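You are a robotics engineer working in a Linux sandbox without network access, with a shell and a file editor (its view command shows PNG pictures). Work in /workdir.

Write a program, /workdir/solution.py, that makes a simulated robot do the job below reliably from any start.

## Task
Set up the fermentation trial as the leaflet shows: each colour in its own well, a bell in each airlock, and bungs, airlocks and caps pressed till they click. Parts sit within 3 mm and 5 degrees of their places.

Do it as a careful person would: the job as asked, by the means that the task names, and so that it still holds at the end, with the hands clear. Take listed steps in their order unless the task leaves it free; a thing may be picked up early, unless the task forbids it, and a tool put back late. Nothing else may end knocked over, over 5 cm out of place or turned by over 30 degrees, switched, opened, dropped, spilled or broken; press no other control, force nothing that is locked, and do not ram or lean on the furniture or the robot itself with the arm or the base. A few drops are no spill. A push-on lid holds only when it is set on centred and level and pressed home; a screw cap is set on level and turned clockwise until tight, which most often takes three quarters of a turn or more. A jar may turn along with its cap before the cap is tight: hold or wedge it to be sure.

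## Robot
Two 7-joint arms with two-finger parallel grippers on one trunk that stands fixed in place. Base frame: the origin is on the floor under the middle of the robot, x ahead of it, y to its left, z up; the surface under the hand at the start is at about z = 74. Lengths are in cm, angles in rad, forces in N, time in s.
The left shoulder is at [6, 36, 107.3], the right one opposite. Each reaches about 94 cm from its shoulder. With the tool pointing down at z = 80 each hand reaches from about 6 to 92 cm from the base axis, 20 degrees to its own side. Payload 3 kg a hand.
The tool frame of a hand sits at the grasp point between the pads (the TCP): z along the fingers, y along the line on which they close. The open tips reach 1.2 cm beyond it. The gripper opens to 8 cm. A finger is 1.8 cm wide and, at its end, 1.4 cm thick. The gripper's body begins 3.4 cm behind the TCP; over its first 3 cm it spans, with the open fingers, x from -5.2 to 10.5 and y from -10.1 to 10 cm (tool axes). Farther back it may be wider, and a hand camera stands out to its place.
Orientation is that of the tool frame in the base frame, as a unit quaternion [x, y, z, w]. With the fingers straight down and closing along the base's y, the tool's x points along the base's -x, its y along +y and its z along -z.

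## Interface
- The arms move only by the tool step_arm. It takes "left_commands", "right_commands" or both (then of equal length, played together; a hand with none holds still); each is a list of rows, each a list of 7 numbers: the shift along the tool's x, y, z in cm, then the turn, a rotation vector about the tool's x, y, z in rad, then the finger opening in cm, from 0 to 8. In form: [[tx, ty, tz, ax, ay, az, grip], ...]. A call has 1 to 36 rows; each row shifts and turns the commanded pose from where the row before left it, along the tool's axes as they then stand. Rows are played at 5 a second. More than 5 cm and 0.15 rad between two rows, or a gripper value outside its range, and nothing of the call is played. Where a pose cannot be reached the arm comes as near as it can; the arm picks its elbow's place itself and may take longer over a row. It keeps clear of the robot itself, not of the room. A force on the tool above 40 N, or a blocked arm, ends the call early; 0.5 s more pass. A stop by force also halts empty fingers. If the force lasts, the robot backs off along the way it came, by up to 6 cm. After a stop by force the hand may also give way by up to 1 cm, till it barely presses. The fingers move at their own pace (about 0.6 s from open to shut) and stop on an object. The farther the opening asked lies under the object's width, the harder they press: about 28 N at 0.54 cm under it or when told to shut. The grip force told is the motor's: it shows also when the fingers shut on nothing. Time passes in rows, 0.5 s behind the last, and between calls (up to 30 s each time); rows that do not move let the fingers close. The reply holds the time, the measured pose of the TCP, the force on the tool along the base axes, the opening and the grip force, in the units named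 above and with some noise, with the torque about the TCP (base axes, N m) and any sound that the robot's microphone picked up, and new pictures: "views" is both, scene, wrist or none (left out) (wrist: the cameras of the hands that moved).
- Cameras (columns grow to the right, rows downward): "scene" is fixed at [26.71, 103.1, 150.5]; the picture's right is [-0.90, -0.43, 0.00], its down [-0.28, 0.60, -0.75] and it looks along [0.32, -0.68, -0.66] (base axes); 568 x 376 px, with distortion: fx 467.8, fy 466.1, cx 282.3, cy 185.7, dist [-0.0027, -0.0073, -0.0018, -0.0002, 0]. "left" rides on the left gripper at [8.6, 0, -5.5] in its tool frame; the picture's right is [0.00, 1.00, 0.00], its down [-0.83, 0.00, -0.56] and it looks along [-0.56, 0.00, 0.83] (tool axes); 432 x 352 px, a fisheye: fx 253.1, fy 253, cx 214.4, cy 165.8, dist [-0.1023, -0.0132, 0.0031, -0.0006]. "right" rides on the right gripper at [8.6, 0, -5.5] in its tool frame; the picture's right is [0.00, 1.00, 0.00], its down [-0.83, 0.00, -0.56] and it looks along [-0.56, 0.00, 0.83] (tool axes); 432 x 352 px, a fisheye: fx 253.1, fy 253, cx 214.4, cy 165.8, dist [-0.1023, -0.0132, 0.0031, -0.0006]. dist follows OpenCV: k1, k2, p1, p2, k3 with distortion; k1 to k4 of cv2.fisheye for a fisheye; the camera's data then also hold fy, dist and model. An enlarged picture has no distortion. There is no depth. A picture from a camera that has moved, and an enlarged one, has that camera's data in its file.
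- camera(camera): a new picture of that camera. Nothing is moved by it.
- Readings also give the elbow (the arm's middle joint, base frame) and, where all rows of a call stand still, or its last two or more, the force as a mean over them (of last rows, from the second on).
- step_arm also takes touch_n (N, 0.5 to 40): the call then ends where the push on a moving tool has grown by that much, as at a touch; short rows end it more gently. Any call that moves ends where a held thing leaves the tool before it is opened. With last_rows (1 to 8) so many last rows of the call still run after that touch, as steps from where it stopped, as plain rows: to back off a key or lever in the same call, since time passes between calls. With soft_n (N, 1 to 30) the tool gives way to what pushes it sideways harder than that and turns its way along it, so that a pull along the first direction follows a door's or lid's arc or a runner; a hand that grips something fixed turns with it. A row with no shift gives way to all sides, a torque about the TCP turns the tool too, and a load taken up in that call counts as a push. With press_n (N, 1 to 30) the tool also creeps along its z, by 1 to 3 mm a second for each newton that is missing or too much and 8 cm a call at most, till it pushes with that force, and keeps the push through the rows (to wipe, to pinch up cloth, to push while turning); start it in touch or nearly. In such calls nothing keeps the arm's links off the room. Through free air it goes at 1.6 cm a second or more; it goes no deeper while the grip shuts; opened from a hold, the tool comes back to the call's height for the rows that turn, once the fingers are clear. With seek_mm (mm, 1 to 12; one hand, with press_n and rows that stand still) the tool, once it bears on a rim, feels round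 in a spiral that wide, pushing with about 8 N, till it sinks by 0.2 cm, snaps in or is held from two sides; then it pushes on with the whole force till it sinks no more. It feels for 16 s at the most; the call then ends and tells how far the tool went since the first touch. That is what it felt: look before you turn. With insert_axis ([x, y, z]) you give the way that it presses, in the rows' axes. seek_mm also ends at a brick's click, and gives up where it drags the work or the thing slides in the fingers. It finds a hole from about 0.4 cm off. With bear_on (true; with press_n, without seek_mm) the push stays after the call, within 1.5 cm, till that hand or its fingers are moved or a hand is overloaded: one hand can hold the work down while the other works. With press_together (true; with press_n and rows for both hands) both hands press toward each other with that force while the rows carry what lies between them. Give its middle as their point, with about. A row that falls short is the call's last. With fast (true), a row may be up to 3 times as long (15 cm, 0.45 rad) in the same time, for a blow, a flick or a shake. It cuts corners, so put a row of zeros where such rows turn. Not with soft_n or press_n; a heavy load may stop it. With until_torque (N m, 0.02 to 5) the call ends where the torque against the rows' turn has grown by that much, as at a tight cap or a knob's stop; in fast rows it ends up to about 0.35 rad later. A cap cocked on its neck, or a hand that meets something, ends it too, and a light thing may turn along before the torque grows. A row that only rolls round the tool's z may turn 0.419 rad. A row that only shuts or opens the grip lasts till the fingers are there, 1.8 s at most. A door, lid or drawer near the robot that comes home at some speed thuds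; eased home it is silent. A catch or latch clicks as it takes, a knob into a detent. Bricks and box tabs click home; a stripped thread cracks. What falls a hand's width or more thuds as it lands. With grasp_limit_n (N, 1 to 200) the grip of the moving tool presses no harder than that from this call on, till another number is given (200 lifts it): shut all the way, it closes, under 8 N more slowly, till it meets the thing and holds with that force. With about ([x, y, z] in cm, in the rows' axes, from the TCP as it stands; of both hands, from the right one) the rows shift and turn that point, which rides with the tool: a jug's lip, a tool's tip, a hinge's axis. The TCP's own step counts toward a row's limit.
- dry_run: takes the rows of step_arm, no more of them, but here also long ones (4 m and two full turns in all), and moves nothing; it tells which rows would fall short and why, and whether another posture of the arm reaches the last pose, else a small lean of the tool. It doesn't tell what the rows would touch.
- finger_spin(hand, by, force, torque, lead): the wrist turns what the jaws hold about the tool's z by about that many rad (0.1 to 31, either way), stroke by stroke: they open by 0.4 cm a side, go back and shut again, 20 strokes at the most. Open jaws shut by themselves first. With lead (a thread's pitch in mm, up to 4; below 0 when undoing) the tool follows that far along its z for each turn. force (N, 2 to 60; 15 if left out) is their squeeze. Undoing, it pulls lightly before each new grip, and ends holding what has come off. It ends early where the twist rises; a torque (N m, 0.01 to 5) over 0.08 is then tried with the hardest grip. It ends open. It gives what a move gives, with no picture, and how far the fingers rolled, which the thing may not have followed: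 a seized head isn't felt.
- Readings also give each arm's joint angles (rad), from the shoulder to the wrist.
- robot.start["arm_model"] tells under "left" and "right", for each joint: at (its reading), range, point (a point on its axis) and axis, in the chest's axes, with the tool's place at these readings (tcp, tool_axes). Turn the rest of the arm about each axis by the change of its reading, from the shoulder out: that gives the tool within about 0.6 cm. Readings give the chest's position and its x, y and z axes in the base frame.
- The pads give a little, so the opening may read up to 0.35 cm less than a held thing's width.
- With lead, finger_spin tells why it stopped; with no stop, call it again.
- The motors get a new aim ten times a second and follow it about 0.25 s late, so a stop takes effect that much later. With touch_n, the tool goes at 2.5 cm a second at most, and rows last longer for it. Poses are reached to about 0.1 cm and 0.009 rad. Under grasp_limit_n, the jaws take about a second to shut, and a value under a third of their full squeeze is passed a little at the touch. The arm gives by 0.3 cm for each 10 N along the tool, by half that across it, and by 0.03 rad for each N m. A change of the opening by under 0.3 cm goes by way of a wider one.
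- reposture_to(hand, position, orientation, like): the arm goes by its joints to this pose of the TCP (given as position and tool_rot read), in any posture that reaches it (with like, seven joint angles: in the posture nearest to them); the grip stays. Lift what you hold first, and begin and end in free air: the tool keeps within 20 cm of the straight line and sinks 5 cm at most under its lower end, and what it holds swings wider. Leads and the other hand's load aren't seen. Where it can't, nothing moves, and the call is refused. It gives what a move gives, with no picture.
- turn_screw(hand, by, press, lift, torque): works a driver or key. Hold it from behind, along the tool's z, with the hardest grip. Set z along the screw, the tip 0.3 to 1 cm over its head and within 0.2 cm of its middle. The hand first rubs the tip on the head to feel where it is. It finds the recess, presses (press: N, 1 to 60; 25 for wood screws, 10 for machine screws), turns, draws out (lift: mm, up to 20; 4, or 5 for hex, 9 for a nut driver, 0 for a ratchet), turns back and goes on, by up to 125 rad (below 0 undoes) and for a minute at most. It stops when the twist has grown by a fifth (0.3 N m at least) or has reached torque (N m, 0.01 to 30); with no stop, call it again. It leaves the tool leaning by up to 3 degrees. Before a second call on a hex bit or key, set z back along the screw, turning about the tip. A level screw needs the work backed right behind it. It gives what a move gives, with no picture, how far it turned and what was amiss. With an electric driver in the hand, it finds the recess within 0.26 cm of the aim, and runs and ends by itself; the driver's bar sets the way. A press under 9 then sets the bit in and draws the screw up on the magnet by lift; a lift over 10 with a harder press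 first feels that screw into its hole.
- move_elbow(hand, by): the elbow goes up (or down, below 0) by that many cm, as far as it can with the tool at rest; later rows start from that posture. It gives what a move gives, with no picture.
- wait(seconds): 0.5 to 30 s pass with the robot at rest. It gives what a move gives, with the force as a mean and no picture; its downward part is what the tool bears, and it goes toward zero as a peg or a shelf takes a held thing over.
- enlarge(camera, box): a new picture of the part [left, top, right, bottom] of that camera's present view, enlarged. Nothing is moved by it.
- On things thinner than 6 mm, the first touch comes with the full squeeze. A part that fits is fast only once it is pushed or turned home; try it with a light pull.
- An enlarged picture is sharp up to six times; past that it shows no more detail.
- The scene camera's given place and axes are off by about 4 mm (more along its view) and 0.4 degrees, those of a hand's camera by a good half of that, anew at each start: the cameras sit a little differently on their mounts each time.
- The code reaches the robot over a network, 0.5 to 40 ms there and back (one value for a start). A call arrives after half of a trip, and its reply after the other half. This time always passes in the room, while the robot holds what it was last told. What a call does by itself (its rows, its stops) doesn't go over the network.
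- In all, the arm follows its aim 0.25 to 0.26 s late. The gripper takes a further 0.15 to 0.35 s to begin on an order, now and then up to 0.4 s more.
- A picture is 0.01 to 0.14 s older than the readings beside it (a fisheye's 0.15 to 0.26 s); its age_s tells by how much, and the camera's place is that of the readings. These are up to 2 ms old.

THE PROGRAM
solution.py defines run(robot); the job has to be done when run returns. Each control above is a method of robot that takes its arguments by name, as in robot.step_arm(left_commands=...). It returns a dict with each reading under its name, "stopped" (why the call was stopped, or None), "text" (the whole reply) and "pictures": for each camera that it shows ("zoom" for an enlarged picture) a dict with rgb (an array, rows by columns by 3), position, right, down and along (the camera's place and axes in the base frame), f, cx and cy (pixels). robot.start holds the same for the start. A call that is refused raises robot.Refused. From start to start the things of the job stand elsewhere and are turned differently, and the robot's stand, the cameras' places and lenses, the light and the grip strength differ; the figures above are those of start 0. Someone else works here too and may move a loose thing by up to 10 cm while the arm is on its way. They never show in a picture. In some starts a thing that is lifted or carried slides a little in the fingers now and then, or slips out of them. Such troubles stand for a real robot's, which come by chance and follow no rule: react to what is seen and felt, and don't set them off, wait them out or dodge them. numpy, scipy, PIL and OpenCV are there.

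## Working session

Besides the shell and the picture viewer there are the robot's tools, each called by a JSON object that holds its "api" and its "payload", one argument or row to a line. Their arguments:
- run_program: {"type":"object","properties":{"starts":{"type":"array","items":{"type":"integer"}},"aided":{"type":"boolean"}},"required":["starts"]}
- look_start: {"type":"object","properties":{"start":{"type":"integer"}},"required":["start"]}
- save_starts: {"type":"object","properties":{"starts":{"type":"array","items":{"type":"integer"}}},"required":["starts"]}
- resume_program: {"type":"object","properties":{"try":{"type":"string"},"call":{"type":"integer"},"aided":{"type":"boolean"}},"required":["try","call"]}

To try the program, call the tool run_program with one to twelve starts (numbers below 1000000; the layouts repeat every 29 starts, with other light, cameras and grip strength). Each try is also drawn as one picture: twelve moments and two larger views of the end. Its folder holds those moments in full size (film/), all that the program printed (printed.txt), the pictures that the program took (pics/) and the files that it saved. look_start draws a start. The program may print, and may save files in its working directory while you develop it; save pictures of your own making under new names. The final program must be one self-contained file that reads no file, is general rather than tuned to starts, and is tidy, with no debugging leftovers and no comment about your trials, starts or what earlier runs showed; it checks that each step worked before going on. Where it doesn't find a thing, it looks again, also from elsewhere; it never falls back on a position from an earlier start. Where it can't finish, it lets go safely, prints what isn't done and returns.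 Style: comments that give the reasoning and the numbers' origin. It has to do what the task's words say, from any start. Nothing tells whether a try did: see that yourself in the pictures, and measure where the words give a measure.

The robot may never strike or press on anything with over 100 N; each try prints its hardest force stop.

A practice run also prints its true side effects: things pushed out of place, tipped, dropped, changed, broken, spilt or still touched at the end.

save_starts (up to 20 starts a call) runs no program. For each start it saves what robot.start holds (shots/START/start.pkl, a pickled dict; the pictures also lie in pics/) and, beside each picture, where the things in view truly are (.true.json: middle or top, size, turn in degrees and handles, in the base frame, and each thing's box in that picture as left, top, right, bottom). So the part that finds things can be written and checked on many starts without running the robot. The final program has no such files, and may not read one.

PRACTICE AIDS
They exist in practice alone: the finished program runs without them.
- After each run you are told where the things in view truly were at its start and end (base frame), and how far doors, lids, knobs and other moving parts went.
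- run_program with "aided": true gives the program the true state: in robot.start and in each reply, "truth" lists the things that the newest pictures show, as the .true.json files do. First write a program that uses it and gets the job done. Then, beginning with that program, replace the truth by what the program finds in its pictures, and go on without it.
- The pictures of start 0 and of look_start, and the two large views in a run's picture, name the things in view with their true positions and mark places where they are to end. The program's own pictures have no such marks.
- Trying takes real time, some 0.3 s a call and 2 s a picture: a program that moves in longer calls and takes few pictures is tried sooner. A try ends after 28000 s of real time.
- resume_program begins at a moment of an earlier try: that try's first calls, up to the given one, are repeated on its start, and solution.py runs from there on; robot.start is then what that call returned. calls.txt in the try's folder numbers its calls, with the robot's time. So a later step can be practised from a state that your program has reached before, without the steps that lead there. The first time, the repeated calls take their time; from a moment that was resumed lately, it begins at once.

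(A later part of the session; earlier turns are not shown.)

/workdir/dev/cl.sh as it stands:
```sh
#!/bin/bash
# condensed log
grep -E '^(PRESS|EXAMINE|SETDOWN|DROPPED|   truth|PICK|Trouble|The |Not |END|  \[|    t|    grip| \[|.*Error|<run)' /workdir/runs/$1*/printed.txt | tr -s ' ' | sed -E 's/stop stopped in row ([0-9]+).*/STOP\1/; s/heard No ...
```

```bash
cd /workdir/dev; ./cl.sh 035_start145 200 | awk '/t9[5-9][0-9]|t1[0-9][0-9][0-9]|Not|END/' | head -120
```

```text
 [102] t950 pick green bung sup 0.94/63 d [-0.05 -0.09 -0.01] r [ 0. -0. 0.] at [ 41.95 -24.09 75.54]
 t954 left {'touch_n': 4.5} left [-0.02 0.07 0.11] F [0.6, 0.0, -0.5] open 5.03  
 t956 left {'touch_n': 3} left [ 0.02 0.05 -0.07] F [-0.2, 0.7, -0.3] open 5.03  
 [103] t965 measure_held green bung sup 0.74/57 d [ 0.12 -0.07 -0.02] r [-0.001 -0.009 -0. ] at [65.4 19.73 92.2 ]
 [104] t965 measure_held green bung sup 0.75/56 d [ 0.13 -0.07 -0.03] r [ 0.001 -0.01 -0. ] at [65.4 19.74 92.21]
 [105] t965 seat green bottle sup 0.72/39 d [-0.01 0.25 -0.01] r [-0. 0. 0.] at [65.38 20.07 80.66]
 t970 left {'touch_n': 5} left [-0.08 -0.01 -0.86] F [0.2, 0.1, 0.2] open 3.17 heard snap STOP14
 [106] t974 inspect green bung sup 1.00/54 d [ 0.07 -0.04 0.07] r [0.001 0.001 0. ] at [65.45 20.04 86.56]
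PICK t974 green airlock at [66.1 -0.2 77.7] right cost 2.7 tilt -15 off [0. 0.] final True roll -1.7
 [108] t995 pick green airlock sup 0.96/158 d [ 0.2 0.1 -0.07] r [ 0.002 -0. 0. ] at [66.33 -0.07 77.61]
 t999 right {'touch_n': 4.5} left [-0.19 -0.07 0.09] F [0.1, 0.7, -0.3] open 4.95  
 t1000 right {'touch_n': 3} left [-0.01 0.09 0.02] F [-0.3, 0.2, -1.4] open 4.95  
 [109] t1008 measure_held green airlock sup 0.85/142 d [-0.17 -0.05 0.05] r [-0.003 0.006 0.001] at [65.52 20.25 95.59]
 [110] t1008 measure_held green airlock sup 0.88/143 d [-0.17 -0.04 0.05] r [-0.003 0.006 0.001] at [65.52 20.26 95.59]
 [111] t1008 seat green bung sup 1.00/54 d [ 0.25 -0.03 0.04] r [ 0. -0. -0.] at [65.63 20.04 86.53]
 t1012 right {'touch_n': 4} left [ 0.04 -0.04 -2.59] F [-0.2, 0.5, 0.2] open 3.22  STOP7
 t1016 right {'touch_n': 6} left [0.02 0.08 0.05] F [-0.2, 0.4, 0.7] open 3.21  
 t1018 right {'touch_n': 9} left [ 0.02 -0.03 -1.98] F [-0.2, 0.1, 0.7] open 3.21 heard snap STOP9
 t1019 right {} left [ 0.05 0.07 -0.02] F [-0.2, -0.1, 0.1] open 4.74 heard pop 
 [112] t1022 inspect green airlock sup 0.86/155 d [-0.05 -0.09 -0.12] r [ 0.007 -0.007 -0. ] at [65.58 19.96 89.46]
PRESS t1022 press_from_beside ('bung', 1) {'thud': 1, 'snap': 4, 'pop': 1}
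 t1036 right {'touch_n': 4.5} left [0.09 0.14 0.07] F [0.4, 0.3, -0.5] open 5.8  
 t1037 right {'touch_n': 3} left [-0.05 -0.01 -0.02] F [-0.3, -0.7, -0.4] open 5.8  
 t1040 right {'touch_n': 7} left [-0.07 -0.06 -1.91] F [-0.2, -0.1, 1.1] open 3.15  STOP6
 t1042 right {'touch_n': 11} left [ 0.03 0. -2.3 ] F [0.1, -0.3, 0.2] open 3.15  STOP8
PRESS t1045 press_from_above ('bung', 2) {'thud': 1, 'snap': 4, 'pop': 1}
 t1065 left {'touch_n': 2} left [-0.16 -0.06 -0.69] F [0.1, 0.1, 0.9] open 1.22  STOP19
 t1067 left {'touch_n': 7} left [-0.05 -0.01 -1.9 ] F [-0.6, 0.9, 0.6] open 1.22  STOP5
 t1069 left {'touch_n': 11} left [-0.03 -0.01 -2.29] F [-0.1, -1.0, 0.6] open 1.22  STOP7
 t1072 left {'touch_n': 16} left [ 0. 0.04 -2.79] F [-0.4, 0.2, 0.6] open 1.22  STOP10
PRESS t1074 press_from_above ('bung', 0) {'thud': 1, 'snap': 4, 'pop': 1}
 t1084 left {'touch_n': 2} left [-0.24 0.09 -0.71] F [-0.1, 0.0, -0.1] open 1.26  STOP17
 t1085 left {'touch_n': 7} left [ 0.08 -0.02 -1.9 ] F [0.9, 0.7, 0.4] open 1.25  STOP6
 t1087 left {'touch_n': 11} left [ 0. -0.02 -2.3 ] F [-0.2, -0.2, 0.5] open 1.26  STOP8
 t1090 left {'touch_n': 16} left [-0.07 0.05 -2.8 ] F [-0.5, 0.1, 0.0] open 1.26  STOP11
PRESS t1093 press_from_above ('airlock', 1) {'thud': 1, 'snap': 4, 'pop': 1}
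 t1102 left {'touch_n': 2} left [-0.09 -0.05 -0.68] F [0.4, -0.3, 1.4] open 1.21  STOP18
 t1104 left {'touch_n': 6} left [ 0.01 -0.02 -1.79] F [0.3, 0.8, 0.5] open 1.21  STOP6
 t1105 left {'touch_n': 9} left [ 0. -0.01 -2.1 ] F [0.1, 0.5, 0.2] open 1.21  STOP6
 t1108 left {'touch_n': 13} left [-0.02 0. -2.5 ] F [-0.8, 0.0, 0.1] open 1.21  STOP10
PICK t1111 blue airlock at [71.5 -2.9 77.7] left cost 1.1 tilt 5 off [0. 0.] final True roll -2.9
 [115] t1121 pick blue airlock sup 0.96/155 d [ 0.05 0.12 -0.07] r [ 0.001 0.004 -0. ] at [71.57 -2.76 77.6 ]
 t1124 left {'touch_n': 4.5} left [0.09 0.11 0. ] F [-0.6, -0.5, -0.4] open 4.95  
 t1126 left {'touch_n': 3} left [0.11 0.07 0.05] F [0.6, 0.2, 0.2] open 4.95  
 [116] t1134 measure_held blue airlock sup 0.84/128 d [ 0.03 -0. 0.04] r [0.007 0.001 0.001] at [65.36 11.54 95.69]
 [117] t1134 measure_held blue airlock sup 0.84/128 d [ 0.03 -0. 0.04] r [0.007 0.001 0.001] at [65.36 11.54 95.69]
 [118] t1134 seat blue bung sup 1.00/54 d [ 0.02 -0.02 0.03] r [ 0. -0. -0.] at [65.37 11.44 86.51]
 t1139 left {'touch_n': 4} left [-0.06 0.07 -0.6 ] F [0.5, 0.9, 0.6] open 3.17 heard snap, pop STOP18
 [119] t1144 inspect blue airlock sup 0.85/155 d [ 0.04 -0.06 -0.1 ] r [-0.005 0.006 -0. ] at [65.41 11.38 89.47]
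PRESS t1144 press_from_beside ('bung', 0) {'thud': 1, 'snap': 5, 'pop': 2}
 t1154 left {'touch_n': 4.5} left [0.05 0.01 0.11] F [-0.9, 0.4, 0.1] open 5.74  
 t1155 left {'touch_n': 3} left [ 0.02 -0.01 -0.05] F [-0.3, 0.3, 0.0] open 5.74  
 t1158 left {'touch_n': 7} left [-0.03 -0. -1.95] F [-0.3, 0.7, 0.2] open 3.12 heard snap STOP4
PICK t1161 red airlock at [50.9 17.3 77.7] left cost 0.9 tilt 5 off [0. 0.] final True roll -0.3
 [122] t1174 pick red airlock sup 0.98/153 d [ 0.05 0.03 -0.08] r [-0.003 -0.003 0. ] at [50.96 17.3 77.59]
 t1178 left {'touch_n': 4.5} left [-0.15 0.13 0.08] F [0.5, -0.1, 0.7] open 5.02  
 t1179 left {'touch_n': 3} left [-0.03 -0.05 0.07] F [0.2, 0.4, 0.0] open 5.02  
 [123] t1187 measure_held red airlock sup 0.94/141 d [-0.05 -0.06 0.02] r [-0.003 -0.001 -0. ] at [65.22 28.35 95.86]
 [124] t1187 measure_held red airlock sup 0.94/141 d [-0.05 -0.06 0.02] r [-0.003 -0.001 -0. ] at [65.22 28.35 95.86]
 [125] t1187 seat red bung sup 1.00/54 d [ 0.09 -0.08 0.01] r [ 0. -0. -0.] at [65.5 28.43 86.52]
 t1192 left {'touch_n': 4} left [ 0.07 -0.02 -0.61] F [0.2, -0.4, -0.3] open 3.27 heard snap STOP18
 [126] t1197 inspect red airlock sup 0.89/153 d [-0.03 0.08 -0.12] r [-0.008 -0.005 -0. ] at [65.46 28.51 89.46]
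PICK t1197 yellow bell at [44. -6.1 75.4] left cost 0.4 tilt -0 off [0. 0.] final True roll -2.2
 [128] t1217 pick yellow bell sup 1.00/51 d [-0.02 0.06 -0.01] r [-0. 0. 0.] at [43.98 -6.01 75.44]
 t1221 left {'touch_n': 4.5} left [ 0.08 -0.11 0.01] F [0.1, -0.1, 0.5] open 3.93  
 t1222 left {'touch_n': 3} left [ 0.07 -0.02 -0.1 ] F [-1.2, 0.8, 0.2] open 3.93  
 [129] t1230 measure_held yellow bell sup 1.00/32 d [-0.02 -0.01 -0. ] r [-0. -0.003 -0. ] at [65.57 20.18 98.9 ]
 [130] t1230 measure_held yellow bell sup 1.00/32 d [-0.01 -0.01 -0.01] r [-0. -0.008 -0. ] at [65.58 20.18 98.9 ]
 [131] t1230 seat green airlock sup 0.84/155 d [-0.3 0.01 -0.03] r [-0.001 0.001 0. ] at [65.33 20.05 89.55]
 t1235 left {'touch_n': 2.5} left [-0.01 0.16 0.04] F [0.6, -0.4, 1.3] open 2.12  STOP11
 [132] t1239 inspect yellow bell sup 0.57/51 d [ 0.02 -0.17 0.08] r [ 0.002 -0.002 0. ] at [65.34 19.88 90.96]
PICK t1239 yellow bell at [38.9 -6.2 75.4] left cost 0.2 tilt -0 off [0. 0.] final True roll -2.1
 [134] t1249 pick yellow bell sup 1.00/51 d [ 0.04 -0.02 -0.01] r [0. 0. 0.] at [38.94 -6.17 75.44]
 t1253 left {'touch_n': 4.5} left [-0.01 0.15 -0.03] F [0.3, 0.0, 0.1] open 3.92  
 t1254 left {'touch_n': 3} left [-0.01 -0.02 0.01] F [-0.4, 0.0, 0.2] open 3.92  
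 [135] t1262 measure_held yellow bell sup 1.00/32 d [0.01 0.01 0.01] r [-0. -0.001 0. ] at [65.53 11.52 98.75]
 [136] t1262 measure_held yellow bell sup 1.00/32 d [0.01 0.01 0. ] r [-0. -0.002 0. ] at [65.53 11.52 98.75]
 [137] t1262 seat blue airlock sup 0.90/155 d [ 0.08 0.02 -0.02] r [-0.001 0.001 -0. ] at [65.46 11.46 89.54]
 t1266 left {'touch_n': 2.5} left [ 0.04 -0.05 0.01] F [0.4, -0.6, 0.2] open 2.11  
 [138] t1271 inspect yellow bell sup 0.49/51 d [-0.05 0.05 0.04] r [ 0.002 -0.002 0. ] at [65.4 11.5 90.91]
PICK t1271 yellow bell at [ 57. -22.3 75.4] left cost 0.3 tilt 10 off [0. 0.] final True roll -2.1
 [140] t1278 pick yellow bell sup 1.00/51 d [-0.03 -0.01 0.01] r [ 0.001 0. -0. ] at [ 57.01 -22.35 75.46]
 t1282 left {'touch_n': 4.5} left [0.07 0.07 0.18] F [-1.4, 0.4, -0.5] open 3.91  
 t1283 left {'touch_n': 3} left [-0.04 -0.02 0.09] F [-0.1, 0.1, -0.2] open 3.91  
 [141] t1292 measure_held yellow bell sup 1.00/30 d [0.01 0. 0.02] r [-0.002 0.006 -0. ] at [65.51 28.4 98.55]
 [142] t1292 measure_held yellow bell sup 1.00/30 d [-0.03 0. 0.03] r [-0.002 0.018 -0. ] at [65.49 28.38 98.53]
 [143] t1292 seat red airlock sup 0.90/143 d [-0.08 0.1 -0.01] r [-0. 0.002 0. ] at [65.42 28.53 89.57]
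 t1297 left {'touch_n': 2.5} left [-0.1 -0.06 -0.03] F [0.2, 0.0, 0.2] open 2.16  
 [144] t1301 inspect yellow bell sup 0.51/51 d [ 0.06 0.12 -0.02] r [ 0.003 -0.003 -0. ] at [65.47 28.65 90.87]
PICK t1301 green cap at [ 71.8 -29.3 74.7] right cost 1.3 tilt 15 off [0. 0.] final True roll 1.0
 [146] t1316 pick green cap sup 1.00/63 d [ 0.07 0.07 -0.01] r [0. 0. 0.] at [ 71.89 -29.19 74.69]
 t1319 right {'touch_n': 4.5} left [ 0.05 -0.07 0.14] F [0.4, -0.4, 0.0] open 5.76  
 t1321 right {'touch_n': 3} left [0.18 0.04 0.04] F [-0.7, 0.1, 0.2] open 5.76  
 [147] t1336 measure_held green cap sup 0.98/48 d [0.03 0.01 0.03] r [-0. 0.002 -0. ] at [63.17 18.07 97.92]
 [148] t1336 measure_held green cap sup 0.98/48 d [0.03 0.01 0.03] r [-0. 0.002 -0. ] at [63.17 18.07 97.92]
 [149] t1336 seat green airlock sup 0.90/149 d [ 0.11 0.08 -0. ] r [-0. 0.001 -0. ] at [65.44 20.13 89.55]
 t1340 right {'touch_n': 6} left [-0.04 -0.07 -1.06] F [0.8, -0.1, 2.0] open 3.96  STOP10
 t1343 right {'touch_n': 11} left [ 0.06 0.1 -2.16] F [0.2, -0.4, 0.5] open 3.96 heard snap STOP12
 [150] t1347 inspect green cap sup 1.00/63 d [ 0.04 -0.03 0.04] r [ 0.003 0. -0. ] at [65.48 20.09 93.22]
PICK t1347 blue cap at [54.7 -5.2 74.7] left cost 0.2 tilt -0 off [0. 0.] final True roll -0.6
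 [152] t1365 pick blue cap sup 1.00/63 d [ 0.16 -0.01 -0.01] r [0.001 0. 0. ] at [54.87 -5.16 74.69]
 t1368 left {'touch_n': 4.5} left [-0.12 0.02 -0.19] F [-0.8, -0.3, 0.6] open 5.75  
 t1370 left {'touch_n': 3} left [0.06 0.02 0.05] F [0.0, 0.1, -0.3] open 5.75  
 [153] t1378 measure_held blue cap sup 0.96/47 d [ 0.03 -0.06 -0.02] r [-0.002 0.002 0. ] at [65.39 11.6 98.03]
 [154] t1378 measure_held blue cap sup 0.98/47 d [ 0.03 -0.07 -0.01] r [-0.003 -0.001 0. ] at [65.4 11.59 98.03]
 [155] t1378 seat blue airlock sup 0.90/150 d [ 0.02 0.05 -0.02] r [-0. -0.001 0. ] at [65.47 11.51 89.52]
 t1381 left {'touch_n': 6} left [-0.07 0.13 -1.65] F [-0.9, 0.6, 0.5] open 3.93  STOP6
 t1399 left {'press_n': 8, 'seek_mm': 4} left [0.12 0.06 0.58] F [0.2, 1.5, 7.2] open 3.93  
 t1401 left {'touch_n': 11} left [-0.11 -0.02 -2.19] F [-0.6, 0.4, 0.6] open 3.93 heard snap STOP8
 [156] t1405 inspect blue cap sup 1.00/63 d [-0.07 -0.04 0.06] r [0.001 0.005 0. ] at [65.4 11.47 93.2 ]
PICK t1405 red cap at [42.6 10.1 74.7] left cost 0.3 tilt 5 off [0. 0.] final True roll -0.5
 [158] t1413 pick red cap sup 1.00/63 d [ 0.13 0.08 -0. ] r [ 0. 0. -0.] at [42.7 10.14 74.7 ]
 t1416 left {'touch_n': 4.5} left [ 0.13 -0. 0.04] F [0.1, 0.3, 0.4] open 5.84  
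 t1418 left {'touch_n': 3} left [ 0.05 0.04 -0.02] F [-0.4, -0.5, -0.1] open 5.84  
 [159] t1426 measure_held red cap sup 0.94/48 d [ 0.05 -0.06 0.02] r [0.001 0. 0. ] at [66.75 25.84 97.84]
 [160] t1426 measure_held red cap sup 0.94/48 d [ 0.05 -0.06 0.02] r [0.001 0. 0. ] at [66.75 25.84 97.84]
 [161] t1426 seat red airlock sup 0.91/151 d [ 0.01 0.05 -0.01] r [-0. -0.001 0. ] at [65.43 28.58 89.55]
 t1431 left {'touch_n': 6} left [-0.06 -0.12 -1.3 ] F [0.1, -0.6, 0.2] open 3.99  STOP9
 t1434 left {'touch_n': 11} left [ 0.07 0.06 -1.9 ] F [-0.4, -0.8, 0.2] open 3.99 heard snap STOP12
 [162] t1438 inspect red cap sup 1.00/63 d [-0.03 -0.02 0.04] r [0.01 0.001 0. ] at [65.4 28.57 93.22]
```

```bash
cd /workdir/dev; for r in 118 122 123 125 126 129 130 132 133 150 158; do echo "== $r"; ./cl.sh 035_start$r 200 | grep -B3 -A12 -E "pop" | grep -E "pop|snap|PRESS" ; done
```

```text
== 118
== 122
 t806 right {'touch_n': 4} left [-0.03 0.02 -0.74] F [0.4, -0.8, -0.1] open 3.2 heard snap, pop STOP17
PRESS t810 press_from_beside ('bung', 0) {'snap': 6, 'pop': 1}
 t831 left {} left [-0.01 0.05 -0.01] F [-0.5, 0.0, 0.1] open 3.19 heard snap 
== 123
 t725 right {'touch_n': 4} left [ 0.09 0.02 -0.63] F [-0.2, -0.2, -0.9] open 3.21 heard snap, pop STOP17
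PRESS t729 press_from_beside ('bung', 2) {'snap': 6, 'pop': 1}
 t757 left {'touch_n': 7} left [-0.03 -0.03 -1.95] F [0.8, -0.9, 0.8] open 3.23 heard snap STOP3
== 125
 t939 left {'touch_n': 4} left [-0.01 0.07 -0.72] F [-0.2, 0.1, 0.6] open 3.15 heard snap, pop STOP17
PRESS t943 press_from_beside ('bung', 2) {'snap': 6, 'pop': 1}
 t966 right {} left [ 0.05 -0.01 0.04] F [-0.8, -0.1, -0.1] open 3.18 heard snap 
 t1206 right {'press_n': 8, 'seek_mm': 4} left [-0.01 -0.43 0.71] F [-0.6, -1.3, -0.5] open 3.98 heard snap STOP3
 t1208 right {} left [-0.03 -0.06 -0.06] F [0.2, -0.1, -0.3] open 5.5 heard pop 
PRESS t1211 press_from_beside ('bung', 2) {'snap': 10, 'pop': 2}
 t1225 right {'touch_n': 7} left [-0.05 -0.03 -1.77] F [0.0, -0.3, 0.2] open 3.2 heard snap STOP7
== 126
 t590 right {'press_n': 8, 'seek_mm': 4} left [-0.01 0.04 1.99] F [0.7, 0.0, 0.8] open 3.25 heard snap, pop STOP3
PRESS t594 press_from_beside ('bung', 0) {'snap': 5, 'pop': 1}
 t624 left {'touch_n': 7} left [-0.04 0.01 -1.89] F [-1.7, 0.7, 0.2] open 3.11 heard snap STOP6
 t676 right {'touch_n': 9} left [-0.04 -0.02 -2.01] F [0.1, -0.3, 1.6] open 3.14 heard snap, pop STOP8
PRESS t680 press_from_beside ('bung', 1) {'snap': 7, 'pop': 2}
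 t698 right {} left [ 0.1 -0.06 0.05] F [-0.4, -0.2, 2.9] open 3.18 heard snap 
== 129
 t635 right {'touch_n': 9} left [-0.06 -0.03 -1.96] F [0.1, 0.5, 0.6] open 3.15 heard snap STOP7
 t636 right {} left [0.07 0.07 0. ] F [0.7, 0.6, -0.4] open 4.65 heard pop 
PRESS t639 press_from_beside ('bung', 2) {'snap': 6, 'pop': 1}
 t661 left {'touch_n': 7} left [-0.02 -0.03 -1.9 ] F [0.2, 0.3, 0.0] open 3.16 heard snap STOP4
== 130
 t622 right {'touch_n': 9} left [ 0.02 -0.11 -1.9 ] F [-0.8, 0.9, 0.1] open 3.2 heard snap STOP7
 t623 right {} left [0. 0.02 0.02] F [0.4, 0.1, 0.0] open 4.69 heard pop 
PRESS t626 press_from_beside ('bung', 1) {'snap': 6, 'pop': 1}
 t637 right {} left [ 0.11 0. -0. ] F [-0.5, 0.0, -0.1] open 3.12 heard snap 
== 132
 t771 right {'press_n': 8, 'seek_mm': 4} left [0.04 0.02 1.92] F [-0.2, -0.8, 7.2] open 3.16 heard snap, pop 
PRESS t775 press_from_beside ('bung', 1) {'snap': 6, 'pop': 1}
 t792 right {} left [ 0.06 0.01 -0.04] F [0.1, 0.1, -0.1] open 3.22 heard snap 
== 133
 t526 right {'touch_n': 4} left [ 0.05 0.01 -0.79] F [-0.3, -0.3, -0.8] open 3.24 heard snap, pop STOP16
PRESS t531 press_from_beside ('bung', 1) {'snap': 4, 'pop': 1}
 t554 right {'touch_n': 7} left [-0.02 0.03 -1.92] F [-0.9, -0.2, -0.6] open 3.2 heard snap STOP6
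== 150
 t534 right {'touch_n': 9} left [-0.02 0.02 -1.99] F [1.0, 0.0, 0.2] open 3.25 heard snap, pop STOP8
PRESS t538 press_from_beside ('bung', 0) {'snap': 5, 'pop': 1}
 t566 left {} left [ 0.04 -0.03 0.03] F [-0.2, -0.6, 1.1] open 3.11 heard snap 
== 158
```

```bash
cd /workdir/runs/035_start145; ls; grep -nE "" calls.txt | awk '{ if ($0 ~ /10(0[5-9]|[1-4][0-9])\./) print }' | cut -c1-260 | head -50; cat /workdir/dev/x_rec.py | head -60
```

```text
calls.txt
film
film.png
log.pkl
pics
printed.txt
solution.py
508:508 1006.3 s step_arm
509:509 1007.8 s wait
510:510 1007.9 s enlarge
511:511 1008.1 s enlarge
512:512 1009.4 s step_arm
513:513 1011.5 s step_arm
514:514 1015.6 s step_arm
515:515 1017.9 s step_arm
516:516 1018.8 s step_arm
517:517 1020.4 s step_arm
518:518 1021.9 s wait
519:519 1022.0 s enlarge
520:520 1029.2 s step_arm
521:521 1030.4 s step_arm
522:522 1031.9 s wait
523:523 1031.9 s camera
524:524 1033.2 s step_arm
525:525 1035.9 s step_arm
526:526 1037.3 s step_arm
527:527 1038.4 s step_arm
528:528 1040.1 s step_arm
529:529 1042.3 s step_arm
530:530 1043.3 s step_arm
531:531 1045.4 s step_arm
# stress test: make a mess, forget about it, then do the job
_w0=Job.work
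def _drop(s,part,phi,h,at=None):
    sc=s.scene; things=sc.things(part)
    if part.kind=='plate':
        goals=[shift(*at)@turn('z',hd)@shift(x=8,z=3.5) for hd in range(0,360,30)]
        goals=[g for g in goals if min(distance(so,carry(g@shift(z=-3.5),surface(SOLIDS['plate'],2))).min() for t in things for so in t.solids() if t.pose[2,3]+t.height()>77.2)>1.5]
    else:
        goals=[shift(*r.pose[:2,3],TABLE_Z+h)@turn('z',hd)@turn('y',phi) for r in free_places(part,things,sc.table)[:12:4] for hd in range(0,360,60)]
    picks=possible_picks(s.arms,part,things)
    if phi>95: picks=[m for m in (best_move(a,part,g,things) for a in s.arms for g in grasps_of(part) if abs(abs(g.pose[2,2])-.707)<.01 and not g.pose[0,3]) if m]
    plans=[(m,g) for g in goals for m in [best_transfer(sorted(picks,key=lambda m:m.cost),lambda p:best_move(p.arm,part.at(g),p.grasp,things))] if m]
    if not plans: return print('NO DROP',part)
    m,g=min(plans,key=lambda p:p[0].cost); a=m.arm; part.examined=True; s.pick(part,m)
    t=best_move(a,part.at(g),m.grasp,things).tool
    try: s.hover(a,t); a.move(t,pace=2)
    except Trouble as e: print('drop trouble',e)
    sc.loose.append(part.at(shift(z=1.5-a.load().middle()[2]+TABLE_Z)@a.load().pose)); a.set_grip(m.grasp.opening); a.held=None; a.rise(8); print('DROPPED',part,phi,g[:3,3])
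def _work(s):
    s.survey(); sc=s.scene; k=int(abs(s.arms[0].tool[0,3]+s.arms[0].robot.start['left_position'][0])*100)%2
    of=lambda kind:sorted((p for p in sc.loose if p.kind==kind),key=lambda p:p.pose[0,3])
    c,b,u,al=of('cap'),of('bell'),of('bung'),of('airlock')
    jobs=[(c[0],140,14),(b[0],75,7),(u[0],80,8)] if k else [(c[0],88,5),(b[0],165,18),(al[0],60,9),(c[1],150,16)]
    for p,phi,h in jobs:
        try: _drop(s,p,phi,h)
        except Trouble as t: s.recover(t)
    if k:
        try: _drop(s,of('plate')[0],0,0,u[1].pose[:3,3])
        except Trouble as t: s.recover(t)
    sc.loose=[]; sc.complete=False; s.surveys=0; print('MESS DONE',k,_t())
    _w0(s)
Job.work=_work
```

```bash
cd /workdir; cp solution.py dev/solution_035.py; cat > solution.py <<'EOF'
import numpy as np
from scipy.spatial.transform import Rotation as R
def run(robot):
    np.set_printoptions(suppress=True,precision=2)
    st={'r':robot.start}
    def show(tag):
        r=st['r']; print(tag,r['time_s'],r['right_position'],r['right_contact_force'],r['right_wrist_torque'],r['right_opening'],r.get('heard'),str(r['stopped'])[:80])
    def mv(d,n,grip=0,**o):
        Rm=R.from_quat(st['r']['right_tool_rot']).as_matrix()
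        row=[*map(float,np.array(d)@Rm/n),0,0,0,grip]
        st['r']=robot.step_arm(right_commands=[row]*n,views='none',**o)
    def truth():
        t=robot.camera(camera='scene').get('truth',[])
        print('   ',[(x['name'],x['centre'],x['tilt']) for x in t if 'green' in x['name'] and 'cap' not in x['name']])
    show('start'); truth()
    for f in (16,21,26):
        mv([0,0,-1.2-.1*f],int(12+f),touch_n=f); show(f'push {f}'); truth()
    mv([0,0,0.8],8); show('up'); truth()
    mv([0,0,-2.5],25,touch_n=7); show('down'); truth()
EOF
```

```text
(no output)
```

{"api": "resume_program", "payload": {
  "try": "035_start145",
  "call": 529,
  "aided": true
}}

```text
start 145: the program crashed; ended at 1048 s after 6 calls; force stops 0; side effects: ft green bung is still touched; ft green lock is still touched; picture: runs/036_start145/film.png
truly, at the start (base frame, cm): bottle block middle [65.5, 20.0, 79.9], turned -90.0 degrees; neck plate middle [78.8, 17.5, 76.0], turned -85.0 degrees; red label bottle middle [67.5, 74.1, 79.9], turned 67.0 degrees; airlock bell middle [57.1, -22.3, 75.4], turned 53.0 degrees; green label bottle middle [58.1, 48.4, 79.9], turned 6.0 degrees; airlock bell middle [39.0, -6.1, 75.4], turned -107.0 degrees; blue label bottle middle [78.4, 63.4, 79.9], turned 150.0 degrees; airlock bell middle [44.1, -5.9, 75.4], turned 52.0 degrees; red bung middle [55.2, 27.2, 75.5], turned -74.0 degrees; red airlock middle [51.0, 17.3, 77.7], turned -98.0 degrees; red dust cap middle [42.8, 10.2, 74.7], turned -25.0 degrees; green bung middle [66.5, 39.5, 75.5], turned 10.0 degrees; green airlock middle [66.2, -0.1, 77.7], turned 27.0 degrees; green dust cap middle [68.8, -29.5, 74.7], turned -119.0 degrees; blue bung middle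 [70.7, 45.7, 75.5], turned 27.0 degrees; blue airlock middle [71.7, -2.7, 77.7], turned 0.0 degrees
truly, at the end (base frame, cm): bottle block middle [65.5, 20.0, 79.9], turned -90.0 degrees; neck plate middle [65.4, 20.0, 84.2], turned 90.0 degrees; red label bottle middle [65.5, 28.5, 80.7], turned 25.0 degrees; airlock bell middle [57.1, -22.3, 75.4], turned 53.0 degrees; green label bottle middle [65.4, 20.1, 80.7], turned -23.0 degrees; airlock bell middle [39.0, -6.1, 75.4], turned -107.0 degrees; blue label bottle middle [65.5, 11.5, 80.7], turned 160.0 degrees; airlock bell middle [44.1, -5.9, 75.4], turned 52.0 degrees; red bung middle [65.5, 28.5, 86.6], turned -45.0 degrees; red airlock middle [51.0, 17.3, 77.7], turned -98.0 degrees; red dust cap middle [42.8, 10.2, 74.7], turned -25.0 degrees; green bung middle [65.4, 20.1, 86.6], turned 137.0 degrees; green airlock middle [65.4, 20.1, 89.6], turned -26.0 degrees; green dust cap middle [71.8, -29.2, 74.7], turned -129.0 degrees; blue bung middle [65.5, 11.5, 86.6], turned -2.0 degrees; blue airlock middle [71.7, -2.7, 77.7], turned 0.0 degrees
start 1042.3 [64.86, 20.18, 87.5] [-1.0, -0.7, -0.1] [-0.03, 0.02, -0.02] 3.13 None stopped in row 8 (right hand): the force on the tool changed by as much as was a
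    [('green label bottle', [65.5, 20.1, 80.7], 0), ('green bung', [65.4, 20.1, 86.6], 0), ('green airlock', [65.4, 20.1, 89.6], 0)]
push 16 1045.0 [64.78, 20.15, 87.47] [0.5, 0.3, 1.2] [0.01, -0.06, 0.0] 3.13 None stopped in row 10 (right hand): the force on the tool changed by as much as was 
    [('green label bottle', [65.4, 20.0, 80.7], 0), ('green bung', [65.4, 20.1, 86.6], 0), ('green airlock', [65.4, 20.1, 89.6], 0)]
push 21 1048.4 [64.82, 20.2, 87.46] [0.0, -1.0, 2.9] [-0.01, -0.05, -0.03] 3.13 None stopped in row 14 (right hand): the force on the tool changed by as much as was 
    [('green label bottle', [65.4, 20.1, 80.7], 0), ('green bung', [65.4, 20.1, 86.6], 0), ('green airlock', [65.4, 20.1, 89.6], 1)]
Traceback (most recent call last):
  File "solution.py", line 17, in run
    mv([0,0,-1.2-.1*f],int(12+f),touch_n=f); show(f'push {f}'); truth()
    ~~^^^^^^^^^^^^^^^^^^^^^^^^^^^^^^^^^^^^^
  File "solution.py", line 11, in mv
    st['r']=robot.step_arm(right_commands=[row]*n,views='none',**o)
            ~~~~~~~~~~~~~~^^^^^^^^^^^^^^^^^^^^^^^^^^^^^^^^^^^^^^^^^
Refused: the rows must be a list of 1 to 36 entries
```

```bash
cd /workdir; python - <<'EOF'
s=open('solution.py').read()
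i=s.index("    for f in (16")
s=s[:i]+'''    mv([0,0,0.3],8); show('up'); truth()
    mv([0,0,-2.5],25,touch_n=7); show('down'); truth()
    mv([0,0,0.8],8); show('up'); truth()
    mv([0,0,-2.5],25,touch_n=7); show('down'); truth()
    mv([0,0,-2.5],25,touch_n=11); show('down'); truth()
'''
open('solution.py','w').write(s)
EOF
```

```text
(no output)
```

{"api": "resume_program", "payload": {
  "try": "035_start145",
  "call": 529,
  "aided": true
}}

```text
start 145: the program ran to its end; ended at 1055 s after 11 calls; force stops 0; side effects: ft green bung is still touched; ft green lock is still touched; picture: runs/037_start145/film.png
truly, at the start (base frame, cm): bottle block middle [65.5, 20.0, 79.9], turned -90.0 degrees; neck plate middle [78.8, 17.5, 76.0], turned -85.0 degrees; red label bottle middle [67.5, 74.1, 79.9], turned 67.0 degrees; airlock bell middle [57.1, -22.3, 75.4], turned 53.0 degrees; green label bottle middle [58.1, 48.4, 79.9], turned 6.0 degrees; airlock bell middle [39.0, -6.1, 75.4], turned -107.0 degrees; blue label bottle middle [78.4, 63.4, 79.9], turned 150.0 degrees; airlock bell middle [44.1, -5.9, 75.4], turned 52.0 degrees; red bung middle [55.2, 27.2, 75.5], turned -74.0 degrees; red airlock middle [51.0, 17.3, 77.7], turned -98.0 degrees; red dust cap middle [42.8, 10.2, 74.7], turned -25.0 degrees; green bung middle [66.5, 39.5, 75.5], turned 10.0 degrees; green airlock middle [66.2, -0.1, 77.7], turned 27.0 degrees; green dust cap middle [68.8, -29.5, 74.7], turned -119.0 degrees; blue bung middle [70.7, 45.7, 75.5], turned 27.0 degrees; blue airlock middle [71.7, -2.7, 77.7], turned 0.0 degrees
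truly, at the end (base frame, cm): bottle block middle [65.5, 20.0, 79.9], turned -90.0 degrees; neck plate middle [65.5, 20.0, 84.2], turned 90.0 degrees; red label bottle middle [65.5, 28.5, 80.7], turned 25.0 degrees; green label bottle middle [65.4, 20.1, 80.7], turned -23.0 degrees; airlock bell middle [39.0, -6.1, 75.4], turned -107.0 degrees; blue label bottle middle [65.5, 11.5, 80.7], turned 160.0 degrees; airlock bell middle [44.1, -5.9, 75.4], turned 52.0 degrees; red bung middle [65.5, 28.5, 86.6], turned -45.0 degrees; red airlock middle [51.0, 17.3, 77.7], turned -98.0 degrees; red dust cap middle [42.8, 10.2, 74.7], turned -25.0 degrees; green bung middle [65.4, 20.1, 86.6], turned 137.0 degrees; green airlock middle [65.4, 20.1, 89.6], turned -26.0 degrees; green dust cap middle [71.8, -29.2, 74.7], turned -129.0 degrees; blue bung middle [65.5, 11.5, 86.6], turned -2.0 degrees; blue airlock middle [71.7, -2.7, 77.7], turned 0.0 degrees; plate rest middle [78.7, 17.5, 74.8], turned -85.0 degrees
start 1042.3 [64.86, 20.18, 87.5] [-1.0, -0.7, -0.1] [-0.03, 0.02, -0.02] 3.13 None stopped in row 8 (right hand): the force on the tool changed by as much as was a
    [('green label bottle', [65.5, 20.1, 80.7], 0), ('green bung', [65.4, 20.1, 86.6], 0), ('green airlock', [65.4, 20.1, 89.6], 0)]
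up 1044.5 [64.78, 20.13, 87.67] [0.0, -0.7, 0.0] [0.0, 0.03, 0.0] 3.13 None None
    [('green label bottle', [65.4, 20.1, 80.7], 0), ('green bung', [65.4, 20.0, 86.7], 0), ('green airlock', [65.4, 20.1, 89.8], 0)]
down 1046.7 [64.84, 20.12, 87.48] [-0.2, -0.8, 0.6] [0.03, 0.02, -0.01] 3.13 snap stopped in row 8 (right hand): the force on the tool changed by as much as was a
    [('green label bottle', [65.4, 20.1, 80.7], 0), ('green bung', [65.4, 20.1, 86.6], 0), ('green airlock', [65.4, 20.1, 89.6], 0)]
up 1048.9 [64.75, 20.13, 88.21] [-0.2, 0.9, -3.2] [-0.01, 0.03, -0.01] 3.13 None None
    [('green label bottle', [65.4, 20.0, 81.4], 0), ('green bung', [65.4, 20.1, 87.3], 0), ('green airlock', [65.4, 20.1, 90.4], 0)]
down 1052.3 [64.8, 20.13, 87.5] [0.4, -0.4, 0.3] [-0.02, 0.01, 0.01] 3.13 None stopped in row 14 (right hand): the force on the tool changed by as much as was 
    [('green label bottle', [65.4, 20.0, 80.7], 0), ('green bung', [65.4, 20.0, 86.6], 0), ('green airlock', [65.4, 20.1, 89.6], 0)]
down 1054.6 [64.81, 20.13, 87.48] [0.5, 1.3, 0.3] [0.05, -0.01, 0.01] 3.13 None stopped in row 9 (right hand): the force on the tool changed by as much as was a
    [('green label bottle', [65.4, 20.1, 80.7], 0), ('green bung', [65.4, 20.1, 86.6], 0), ('green airlock', [65.4, 20.1, 89.6], 0)]
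```

```bash
cd /workdir; grep -hoE "heard [a-z, ]+ stop" runs/0[23]*/printed.txt | sort | uniq -c; python - <<'EOF'
s=open('solution.py').read()
i=s.index("    mv([0,0,0.3]")
s=s[:i]+'''    mv([0,0,0],1); show('shut'); truth()
    mv([0,0,0.5],8); show('up'); truth()
    mv([0,0,-2.5],25,touch_n=7); show('down'); truth()
    mv([0,0,-2.5],25,touch_n=11); show('down'); truth()
    mv([0,0,-2.5],25,touch_n=16); show('down'); truth()
    mv([0,0,0.6],8); show('up'); truth()
    st['r']=robot.wait(seconds=1); show('wait')
'''
open('solution.py','w').write(s)
EOF
```

```text
      9 heard pop stop
      2 heard pop stop stop
     18 heard snap stop
    317 heard snap stop stop
      2 heard snap, pop stop
     15 heard snap, pop stop stop
     21 heard thud stop
      6 heard thud stop stop
      7 heard thud, thud stop
```

{"api": "resume_program", "payload": {
  "try": "035_start145",
  "call": 516,
  "aided": true
}}

```text
start 145: the program ran to its end; ended at 1035 s after 14 calls; force stops 0; side effects: ft green lock is still touched; picture: runs/038_start145/film.png
truly, at the start (base frame, cm): bottle block middle [65.5, 20.0, 79.9], turned -90.0 degrees; neck plate middle [78.8, 17.5, 76.0], turned -85.0 degrees; red label bottle middle [67.5, 74.1, 79.9], turned 67.0 degrees; airlock bell middle [57.1, -22.3, 75.4], turned 53.0 degrees; green label bottle middle [58.1, 48.4, 79.9], turned 6.0 degrees; airlock bell middle [39.0, -6.1, 75.4], turned -107.0 degrees; blue label bottle middle [78.4, 63.4, 79.9], turned 150.0 degrees; airlock bell middle [44.1, -5.9, 75.4], turned 52.0 degrees; red bung middle [55.2, 27.2, 75.5], turned -74.0 degrees; red airlock middle [51.0, 17.3, 77.7], turned -98.0 degrees; red dust cap middle [42.8, 10.2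, 74.7], turned -25.0 degrees; green bung middle [66.5, 39.5, 75.5], turned 10.0 degrees; green airlock middle [66.2, -0.1, 77.7], turned 27.0 degrees; green dust cap middle [68.8, -29.5, 74.7], turned -119.0 degrees; blue bung middle [70.7, 45.7, 75.5], turned 27.0 degrees; blue airlock middle [71.7, -2.7, 77.7], turned 0.0 degrees
truly, at the end (base frame, cm): bottle block middle [65.5, 20.0, 79.9], turned -90.0 degrees; neck plate middle [65.4, 20.0, 84.2], turned 90.0 degrees; red label bottle middle [65.5, 28.5, 80.7], turned 25.0 degrees; airlock bell middle [57.1, -22.3, 75.4], turned 53.0 degrees; green label bottle middle [65.5, 19.9, 80.7], turned -23.0 degrees; airlock bell middle [39.0, -6.1, 75.4], turned -107.0 degrees; blue label bottle middle [65.5, 11.5, 80.7], turned 160.0 degrees; airlock bell middle [44.1, -5.9, 75.4], turned 52.0 degrees; red bung middle [65.5, 28.5, 86.6], turned -45.0 degrees; red airlock middle [51.0, 17.3, 77.7], turned -98.0 degrees; red dust cap middle [42.8, 10.2, 74.7], turned -25.0 degrees; green bung middle [65.4, 19.9, 87.1], turned 138.0 degrees; green airlock middle [65.4, 19.9, 90.1], turned -26.0 degrees; green dust cap middle [71.8, -29.2, 74.7], turned -129.0 degrees; blue bung middle [65.5, 11.5, 86.6], turned -2.0 degrees; blue airlock middle [71.7, -2.7, 77.7], turned 0.0 degrees
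start 1018.8 [65.31, 19.79, 92.03] [-0.9, 0.7, -0.4] [0.04, 0.02, 0.03] 4.7 pop None
    [('green label bottle', [65.4, 19.9, 80.7], 0), ('green bung', [65.4, 19.9, 86.5], 0), ('green airlock', [65.4, 19.9, 89.6], 0)]
shut 1020.5 [65.31, 19.79, 92.03] [0.1, 0.7, -0.1] [-0.03, -0.04, -0.01] 3.2 None None
    [('green label bottle', [65.4, 20.0, 80.7], 0), ('green bung', [65.4, 19.9, 86.6], 0), ('green airlock', [65.4, 19.9, 89.6], 0)]
up 1022.7 [65.37, 19.7, 92.53] [-0.5, 0.2, -0.2] [0.03, -0.02, -0.02] 3.2 None None
    [('green label bottle', [65.5, 19.9, 80.7], 0), ('green bung', [65.5, 19.8, 87.1], 0), ('green airlock', [65.5, 19.8, 90.1], 0)]
down 1025.5 [65.39, 19.74, 92.03] [0.2, -0.7, 0.1] [0.04, 0.0, -0.01] 3.2 None stopped in row 11 (right hand): the force on the tool changed by as much as was 
    [('green label bottle', [65.5, 19.9, 80.7], 0), ('green bung', [65.5, 19.9, 86.6], 0), ('green airlock', [65.5, 19.9, 89.6], 0)]
down 1028.0 [65.42, 19.79, 92.04] [-0.1, -0.1, -0.3] [0.03, 0.0, -0.01] 3.2 None stopped in row 10 (right hand): the force on the tool changed by as much as was 
    [('green label bottle', [65.5, 19.9, 80.7], 0), ('green bung', [65.5, 19.9, 86.6], 0), ('green airlock', [65.5, 19.9, 89.6], 0)]
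down 1031.0 [65.48, 19.85, 92.11] [-0.7, 0.0, 1.6] [-0.01, -0.01, 0.0] 3.2 None stopped in row 12 (right hand): the force on the tool changed by as much as was 
    [('green label bottle', [65.5, 20.0, 80.7], 0), ('green bung', [65.5, 19.9, 86.7], 0), ('green airlock', [65.6, 20.0, 89.7], 0)]
up 1033.2 [65.41, 19.86, 92.52] [0.6, 0.0, 0.0] [0.0, 0.01, 0.0] 3.2 None None
    [('green label bottle', [65.5, 19.9, 80.7], 0), ('green bung', [65.4, 19.9, 87.1], 1), ('green airlock', [65.4, 19.9, 90.1], 1)]
wait 1034.8 [65.41, 19.86, 92.51] [0.3, -0.1, 0.2] [-0.01, -0.03, -0.03] 3.2 None None
```

```bash
cd /workdir/dev; for r in 118 125; do echo "== $r"; ./cl.sh 035_start$r 220 | grep -B9 -A16 -E "touched something" ; done; echo == 158;  ./cl.sh 035_start158 220 | grep -B5 -A3 -E "stopped short"
```

```text
== 118
 [30] t326 measure_held blue bottle sup 0.81/183 d [-0.08 -0.01 -0.01] r [0.004 0.001 0.002] at [53.53 13.61 88.12]
 [31] t326 measure_held blue bottle sup 0.81/183 d [-0.08 -0.01 -0.01] r [0.004 0.002 0.002] at [53.53 13.61 88.11]
 [32] t326 seat block sup 1.00/103 d [-0.04 -0.05 0. ] r [-0. -0. -0.001] at [59.84 6.39 79.89]
 t332 left {'touch_n': 4} left [-0.07 0.08 -0.67] F [-0.8, 0.5, -0.8] open 3.15  STOP17
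 [33] t337 inspect blue bottle sup 0.68/114 d [0.01 0.03 0.04] r [-0.011 0.004 0. ] at [61.04 14.84 80.7 ]
PICK t337 plate at [42. -0. 74.4] right cost 1.0 tilt -0 off [0. 0.] final True roll -0.8
 [35] t349 pick plate sup 0.87/169 d [ 0.06 -0.08 -0.01] r [-0. -0. 0.008] at [42.06 -0.08 74.39]
 t353 right {'touch_n': 4.5} left [ 0.02 -0.07 -0.05] F [0.2, 0.3, -0.6] open 7.28  
 t354 right {'touch_n': 3} left [-0. -0.08 -0.57] F [-0.7, -0.2, 0.4] open 7.28  STOP4
Trouble t354 Changed the hand touched something on its way down to the plate
 [40] LOCATE 13 plate [48.9 2. ] 0.99 | red cap [ 65.8 -24.9] 0.91 | red bung [47.9 21.9] 0.86 | green bung [75.4 20.5] 0.81 | green cap [78.2 -3.4] 0.80 | blue bung [60.7 27.5] 0.76 | blue cap [ 88.4 -40.4] 0.75 | yello
PICK t420 plate at [48.9 2. 74.4] left cost 1.5 tilt -0 off [-4.25 0. ] final False roll 0.6
 [42] t450 pick plate sup 0.98/182 d [-0.11 -0.04 -0.01] r [ 0. -0. 0.001] at [48.75 1.98 74.39]
 t454 left {'touch_n': 4.5} left [-0.14 0.07 -0.22] F [1.0, -0.6, 0.6] open 6.51  
 t456 left {'touch_n': 3} left [-0.05 0.04 -0.04] F [0.4, -0.1, 0.6] open 6.51  
 grip 4.41
 [44] t466 measure_held plate sup 1.00/143 d [ 0.07 -0.04 -0.01] r [-0.003 0.002 -0.002] at [66.08 43.89 82.83]
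 [45] t466 measure_held plate sup 1.00/143 d [ 0.07 -0.04 -0.01] r [-0.003 0.003 -0.002] at [66.08 43.88 82.83]
 t470 left {'touch_n': 2} left [-0. -0.1 -0.49] F [0.6, 0.2, -1.1] open 4.41  STOP10
SETDOWN t473 plate [66. 44. 74.4] [0. 0. 1.]
PICK t473 plate at [66. 44. 74.4] left cost 0.9 tilt -0 off [0. 0.] final True roll -0.6
 [47] t480 pick plate sup 0.93/170 d [ 0.41 -0.06 0.01] r [0. 0. 0.025] at [66.41 43.94 74.41]
 t484 left {'touch_n': 4.5} left [ 0. -0.07 -0.07] F [0.2, -0.6, 0.0] open 7.28  
 t485 left {'touch_n': 3} left [0.07 0.03 0.09] F [0.0, -0.1, -0.8] open 7.28  
 grip 5.46
 [48] t496 measure_held plate sup 0.87/99 d [-0.11 -0.04 0.01] r [ 0.001 -0.003 0.001] at [44.79 8.5 90.92]
== 125
 [37] t456 measure_held red bottle sup 0.76/189 d [-0.09 -0.13 -0.03] r [-0.005 0.005 0. ] at [73.9 10.43 88.25]
 [38] t456 measure_held red bottle sup 0.76/189 d [-0.09 -0.12 -0.03] r [-0.004 0.006 0. ] at [73.9 10.43 88.25]
 [39] t456 seat block sup 1.00/93 d [-0.04 -0. -0.01] r [-0.001 0. 0. ] at [70.55 3.45 79.88]
 t463 left {'touch_n': 4} left [-0.02 0.08 -0.71] F [0.3, -0.3, 0.3] open 3.1  STOP17
 [40] t467 inspect red bottle sup 0.70/99 d [-0.01 -0.03 0.01] r [-0.014 -0.002 0. ] at [69.03 11.79 80.67]
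PICK t467 plate at [ 42. -12. 74.4] left cost 0.7 tilt -0 off [0. 0.] final True roll -0.6
 [42] t474 pick plate sup 0.91/168 d [-0.02 0.15 0.03] r [ 0.002 -0. 0.001] at [ 41.98 -11.85 74.43]
 t478 left {'touch_n': 4.5} left [-0.09 0.26 0.05] F [0.3, -0.6, 2.5] open 7.28  
 t479 left {'touch_n': 3} left [-0.07 0.25 -0.56] F [0.1, 0.3, 0.9] open 7.29  STOP3
Trouble t479 Changed the hand touched something on its way down to the plate
 [47] LOCATE 13 plate [37.3 -8.6] 0.99 | red cap [ 52.8 -30.5] 0.86 | red bung [62.6 29.7] 0.86 | green cap [ 70.2 -22.2] 0.84 | blue airlock [ 83.6 -16.2] 0.81 | green bung [53.6 19.8] 0.80 | green airlock [ 70. -30.2] 
 [48] t585 fit_fallen red airlock sup 0.90/340 d [0.07 0.02 0. ] r [-0.032 0.011 -0. ] at [ 84.9 -35.01 75.6 ]
 [49] t585 fit_fallen red airlock sup 0.61/300 d [0.05 0. 1.81] r [-0.028 -0.007 0. ] at [ 83.08 -35.03 75.62]
 [50] t585 fit_fallen red airlock sup 0.84/338 d [ 0.89 -0. -0.01] r [-0.431 0.021 0.001] at [ 84.88 -35.03 75.58]
 [51] t585 fit_fallen red airlock sup 0.90/340 d [0.83 0.05 0.24] r [-0.318 -0.274 -0. ] at [ 84.9 -35.01 75.6 ]
 [53] t585 fit_fallen red airlock sup 0.91/340 d [ 0.83 -0.02 0.25] r [ 0.253 -0.276 0. ] at [ 84.9 -35.01 75.61]
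EXAMINE t585 [53] red airlock [ 84.9 -35. 75.7] [1. 0. 0.] score 0.68 -> [ 84.9 -35.01 75.61] [ 1. 0.03 -0.01]
 truth [('red airlock', [84.8, -35.1, 75.6], 90)]
PICK t585 plate at [37.3 -8.6 74.4] left cost 0.8 tilt -0 off [0. 0.] final True roll -0.6
 [55] t602 pick plate sup 0.91/170 d [-0.03 -0.04 0.03] r [ 0.001 -0. -0.003] at [37.28 -8.62 74.43]
 t606 left {'touch_n': 4.5} left [-0.08 -0.06 0.05] F [0.2, -0.8, -0.3] open 7.29  
 t607 left {'touch_n': 3} left [ 0.12 -0.05 0.09] F [0.0, 0.9, -0.1] open 7.29  
 grip 5.41
 [56] t615 measure_held plate sup 0.90/96 d [-0.15 -0.07 0.01] r [ 0. 0.001 -0. ] at [55.88 0.4 90.85]
 [57] t615 measure_held plate sup 0.90/96 d [-0.07 -0.07 -0.01] r [0. 0.001 0. ] at [55.87 0.48 90.87]
 [58] t615 seat block sup 0.99/156 d [-0.07 -0.06 0.01] r [ 0.002 0.001 -0.012] at [70.61 3.41 79.89]
== 158
 [53] t499 pick red bung sup 0.95/62 d [0.16 0.24 0.01] r [-0. 0. 0.] at [51.53 27.33 75.56]
 t503 left {'touch_n': 4.5} left [-0.03 0.01 -0.02] F [-0.2, 0.3, -0.2] open 5.02  
 t504 left {'touch_n': 3} left [-0.1 0. -0.03] F [-0.4, 0.6, 0.4] open 5.02  
 grip 3.19
 t509 left {} left [-10.11 -23.64 8.62] F [-0.5, -1.0, 1.0] open 0.0  STOP2
Trouble t509 Trouble the left arm stopped short
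The red bung has slipped out of the fingers.
 [57] LOCATE 10 red bung [51.5 27.3] 0.86 | red cap [ 64.6 -25.5] 0.86 | green cap [ 45.2 -11.6] 0.83 | green airlock [ 68.8 -19. ] 0.79 | yellow bell [ 44. -22.1] 0.74 | blue cap [66.9 -9.5] 0.73 | yellow bell [57.2 -8.
PICK t571 red bung at [51.5 27.3 75.6] left cost 0.5 tilt 5 off [0. 0.] final True roll -0.4
--
 [89] t794 pick yellow bell sup 1.00/51 d [ 0.02 0.17 -0.01] r [-0.001 -0.001 0. ] at [ 53.77 -37.58 75.44]
 t798 right {'touch_n': 4.5} left [-0.06 -0.02 -0.01] F [-0.4, -0.1, 0.4] open 3.9  
 t799 right {'touch_n': 3} left [-0.02 -0. 0.08] F [-0.6, -0.6, 0.6] open 3.9  
 grip 2.17
 t805 right {} left [ 2.79 25.01 10.54] F [-0.1, 1.5, 1.6] open 0.01  STOP9
Trouble t805 Trouble the right arm stopped short
The yellow bell has slipped out of the fingers.
 [93] LOCATE 5 red cap [ 64.4 -25.6] 0.87 | green cap [ 45.3 -11.6] 0.86 | yellow bell [57.3 -8.3] 0.79 | blue cap [66.8 -9.7] 0.79 | yellow bell [ 54.1 -34.9] 0.76
PICK t865 yellow bell at [ 54.1 -34.9 75.4] right cost 0.2 tilt 5 off [0. 0.] final True roll 0.7
```

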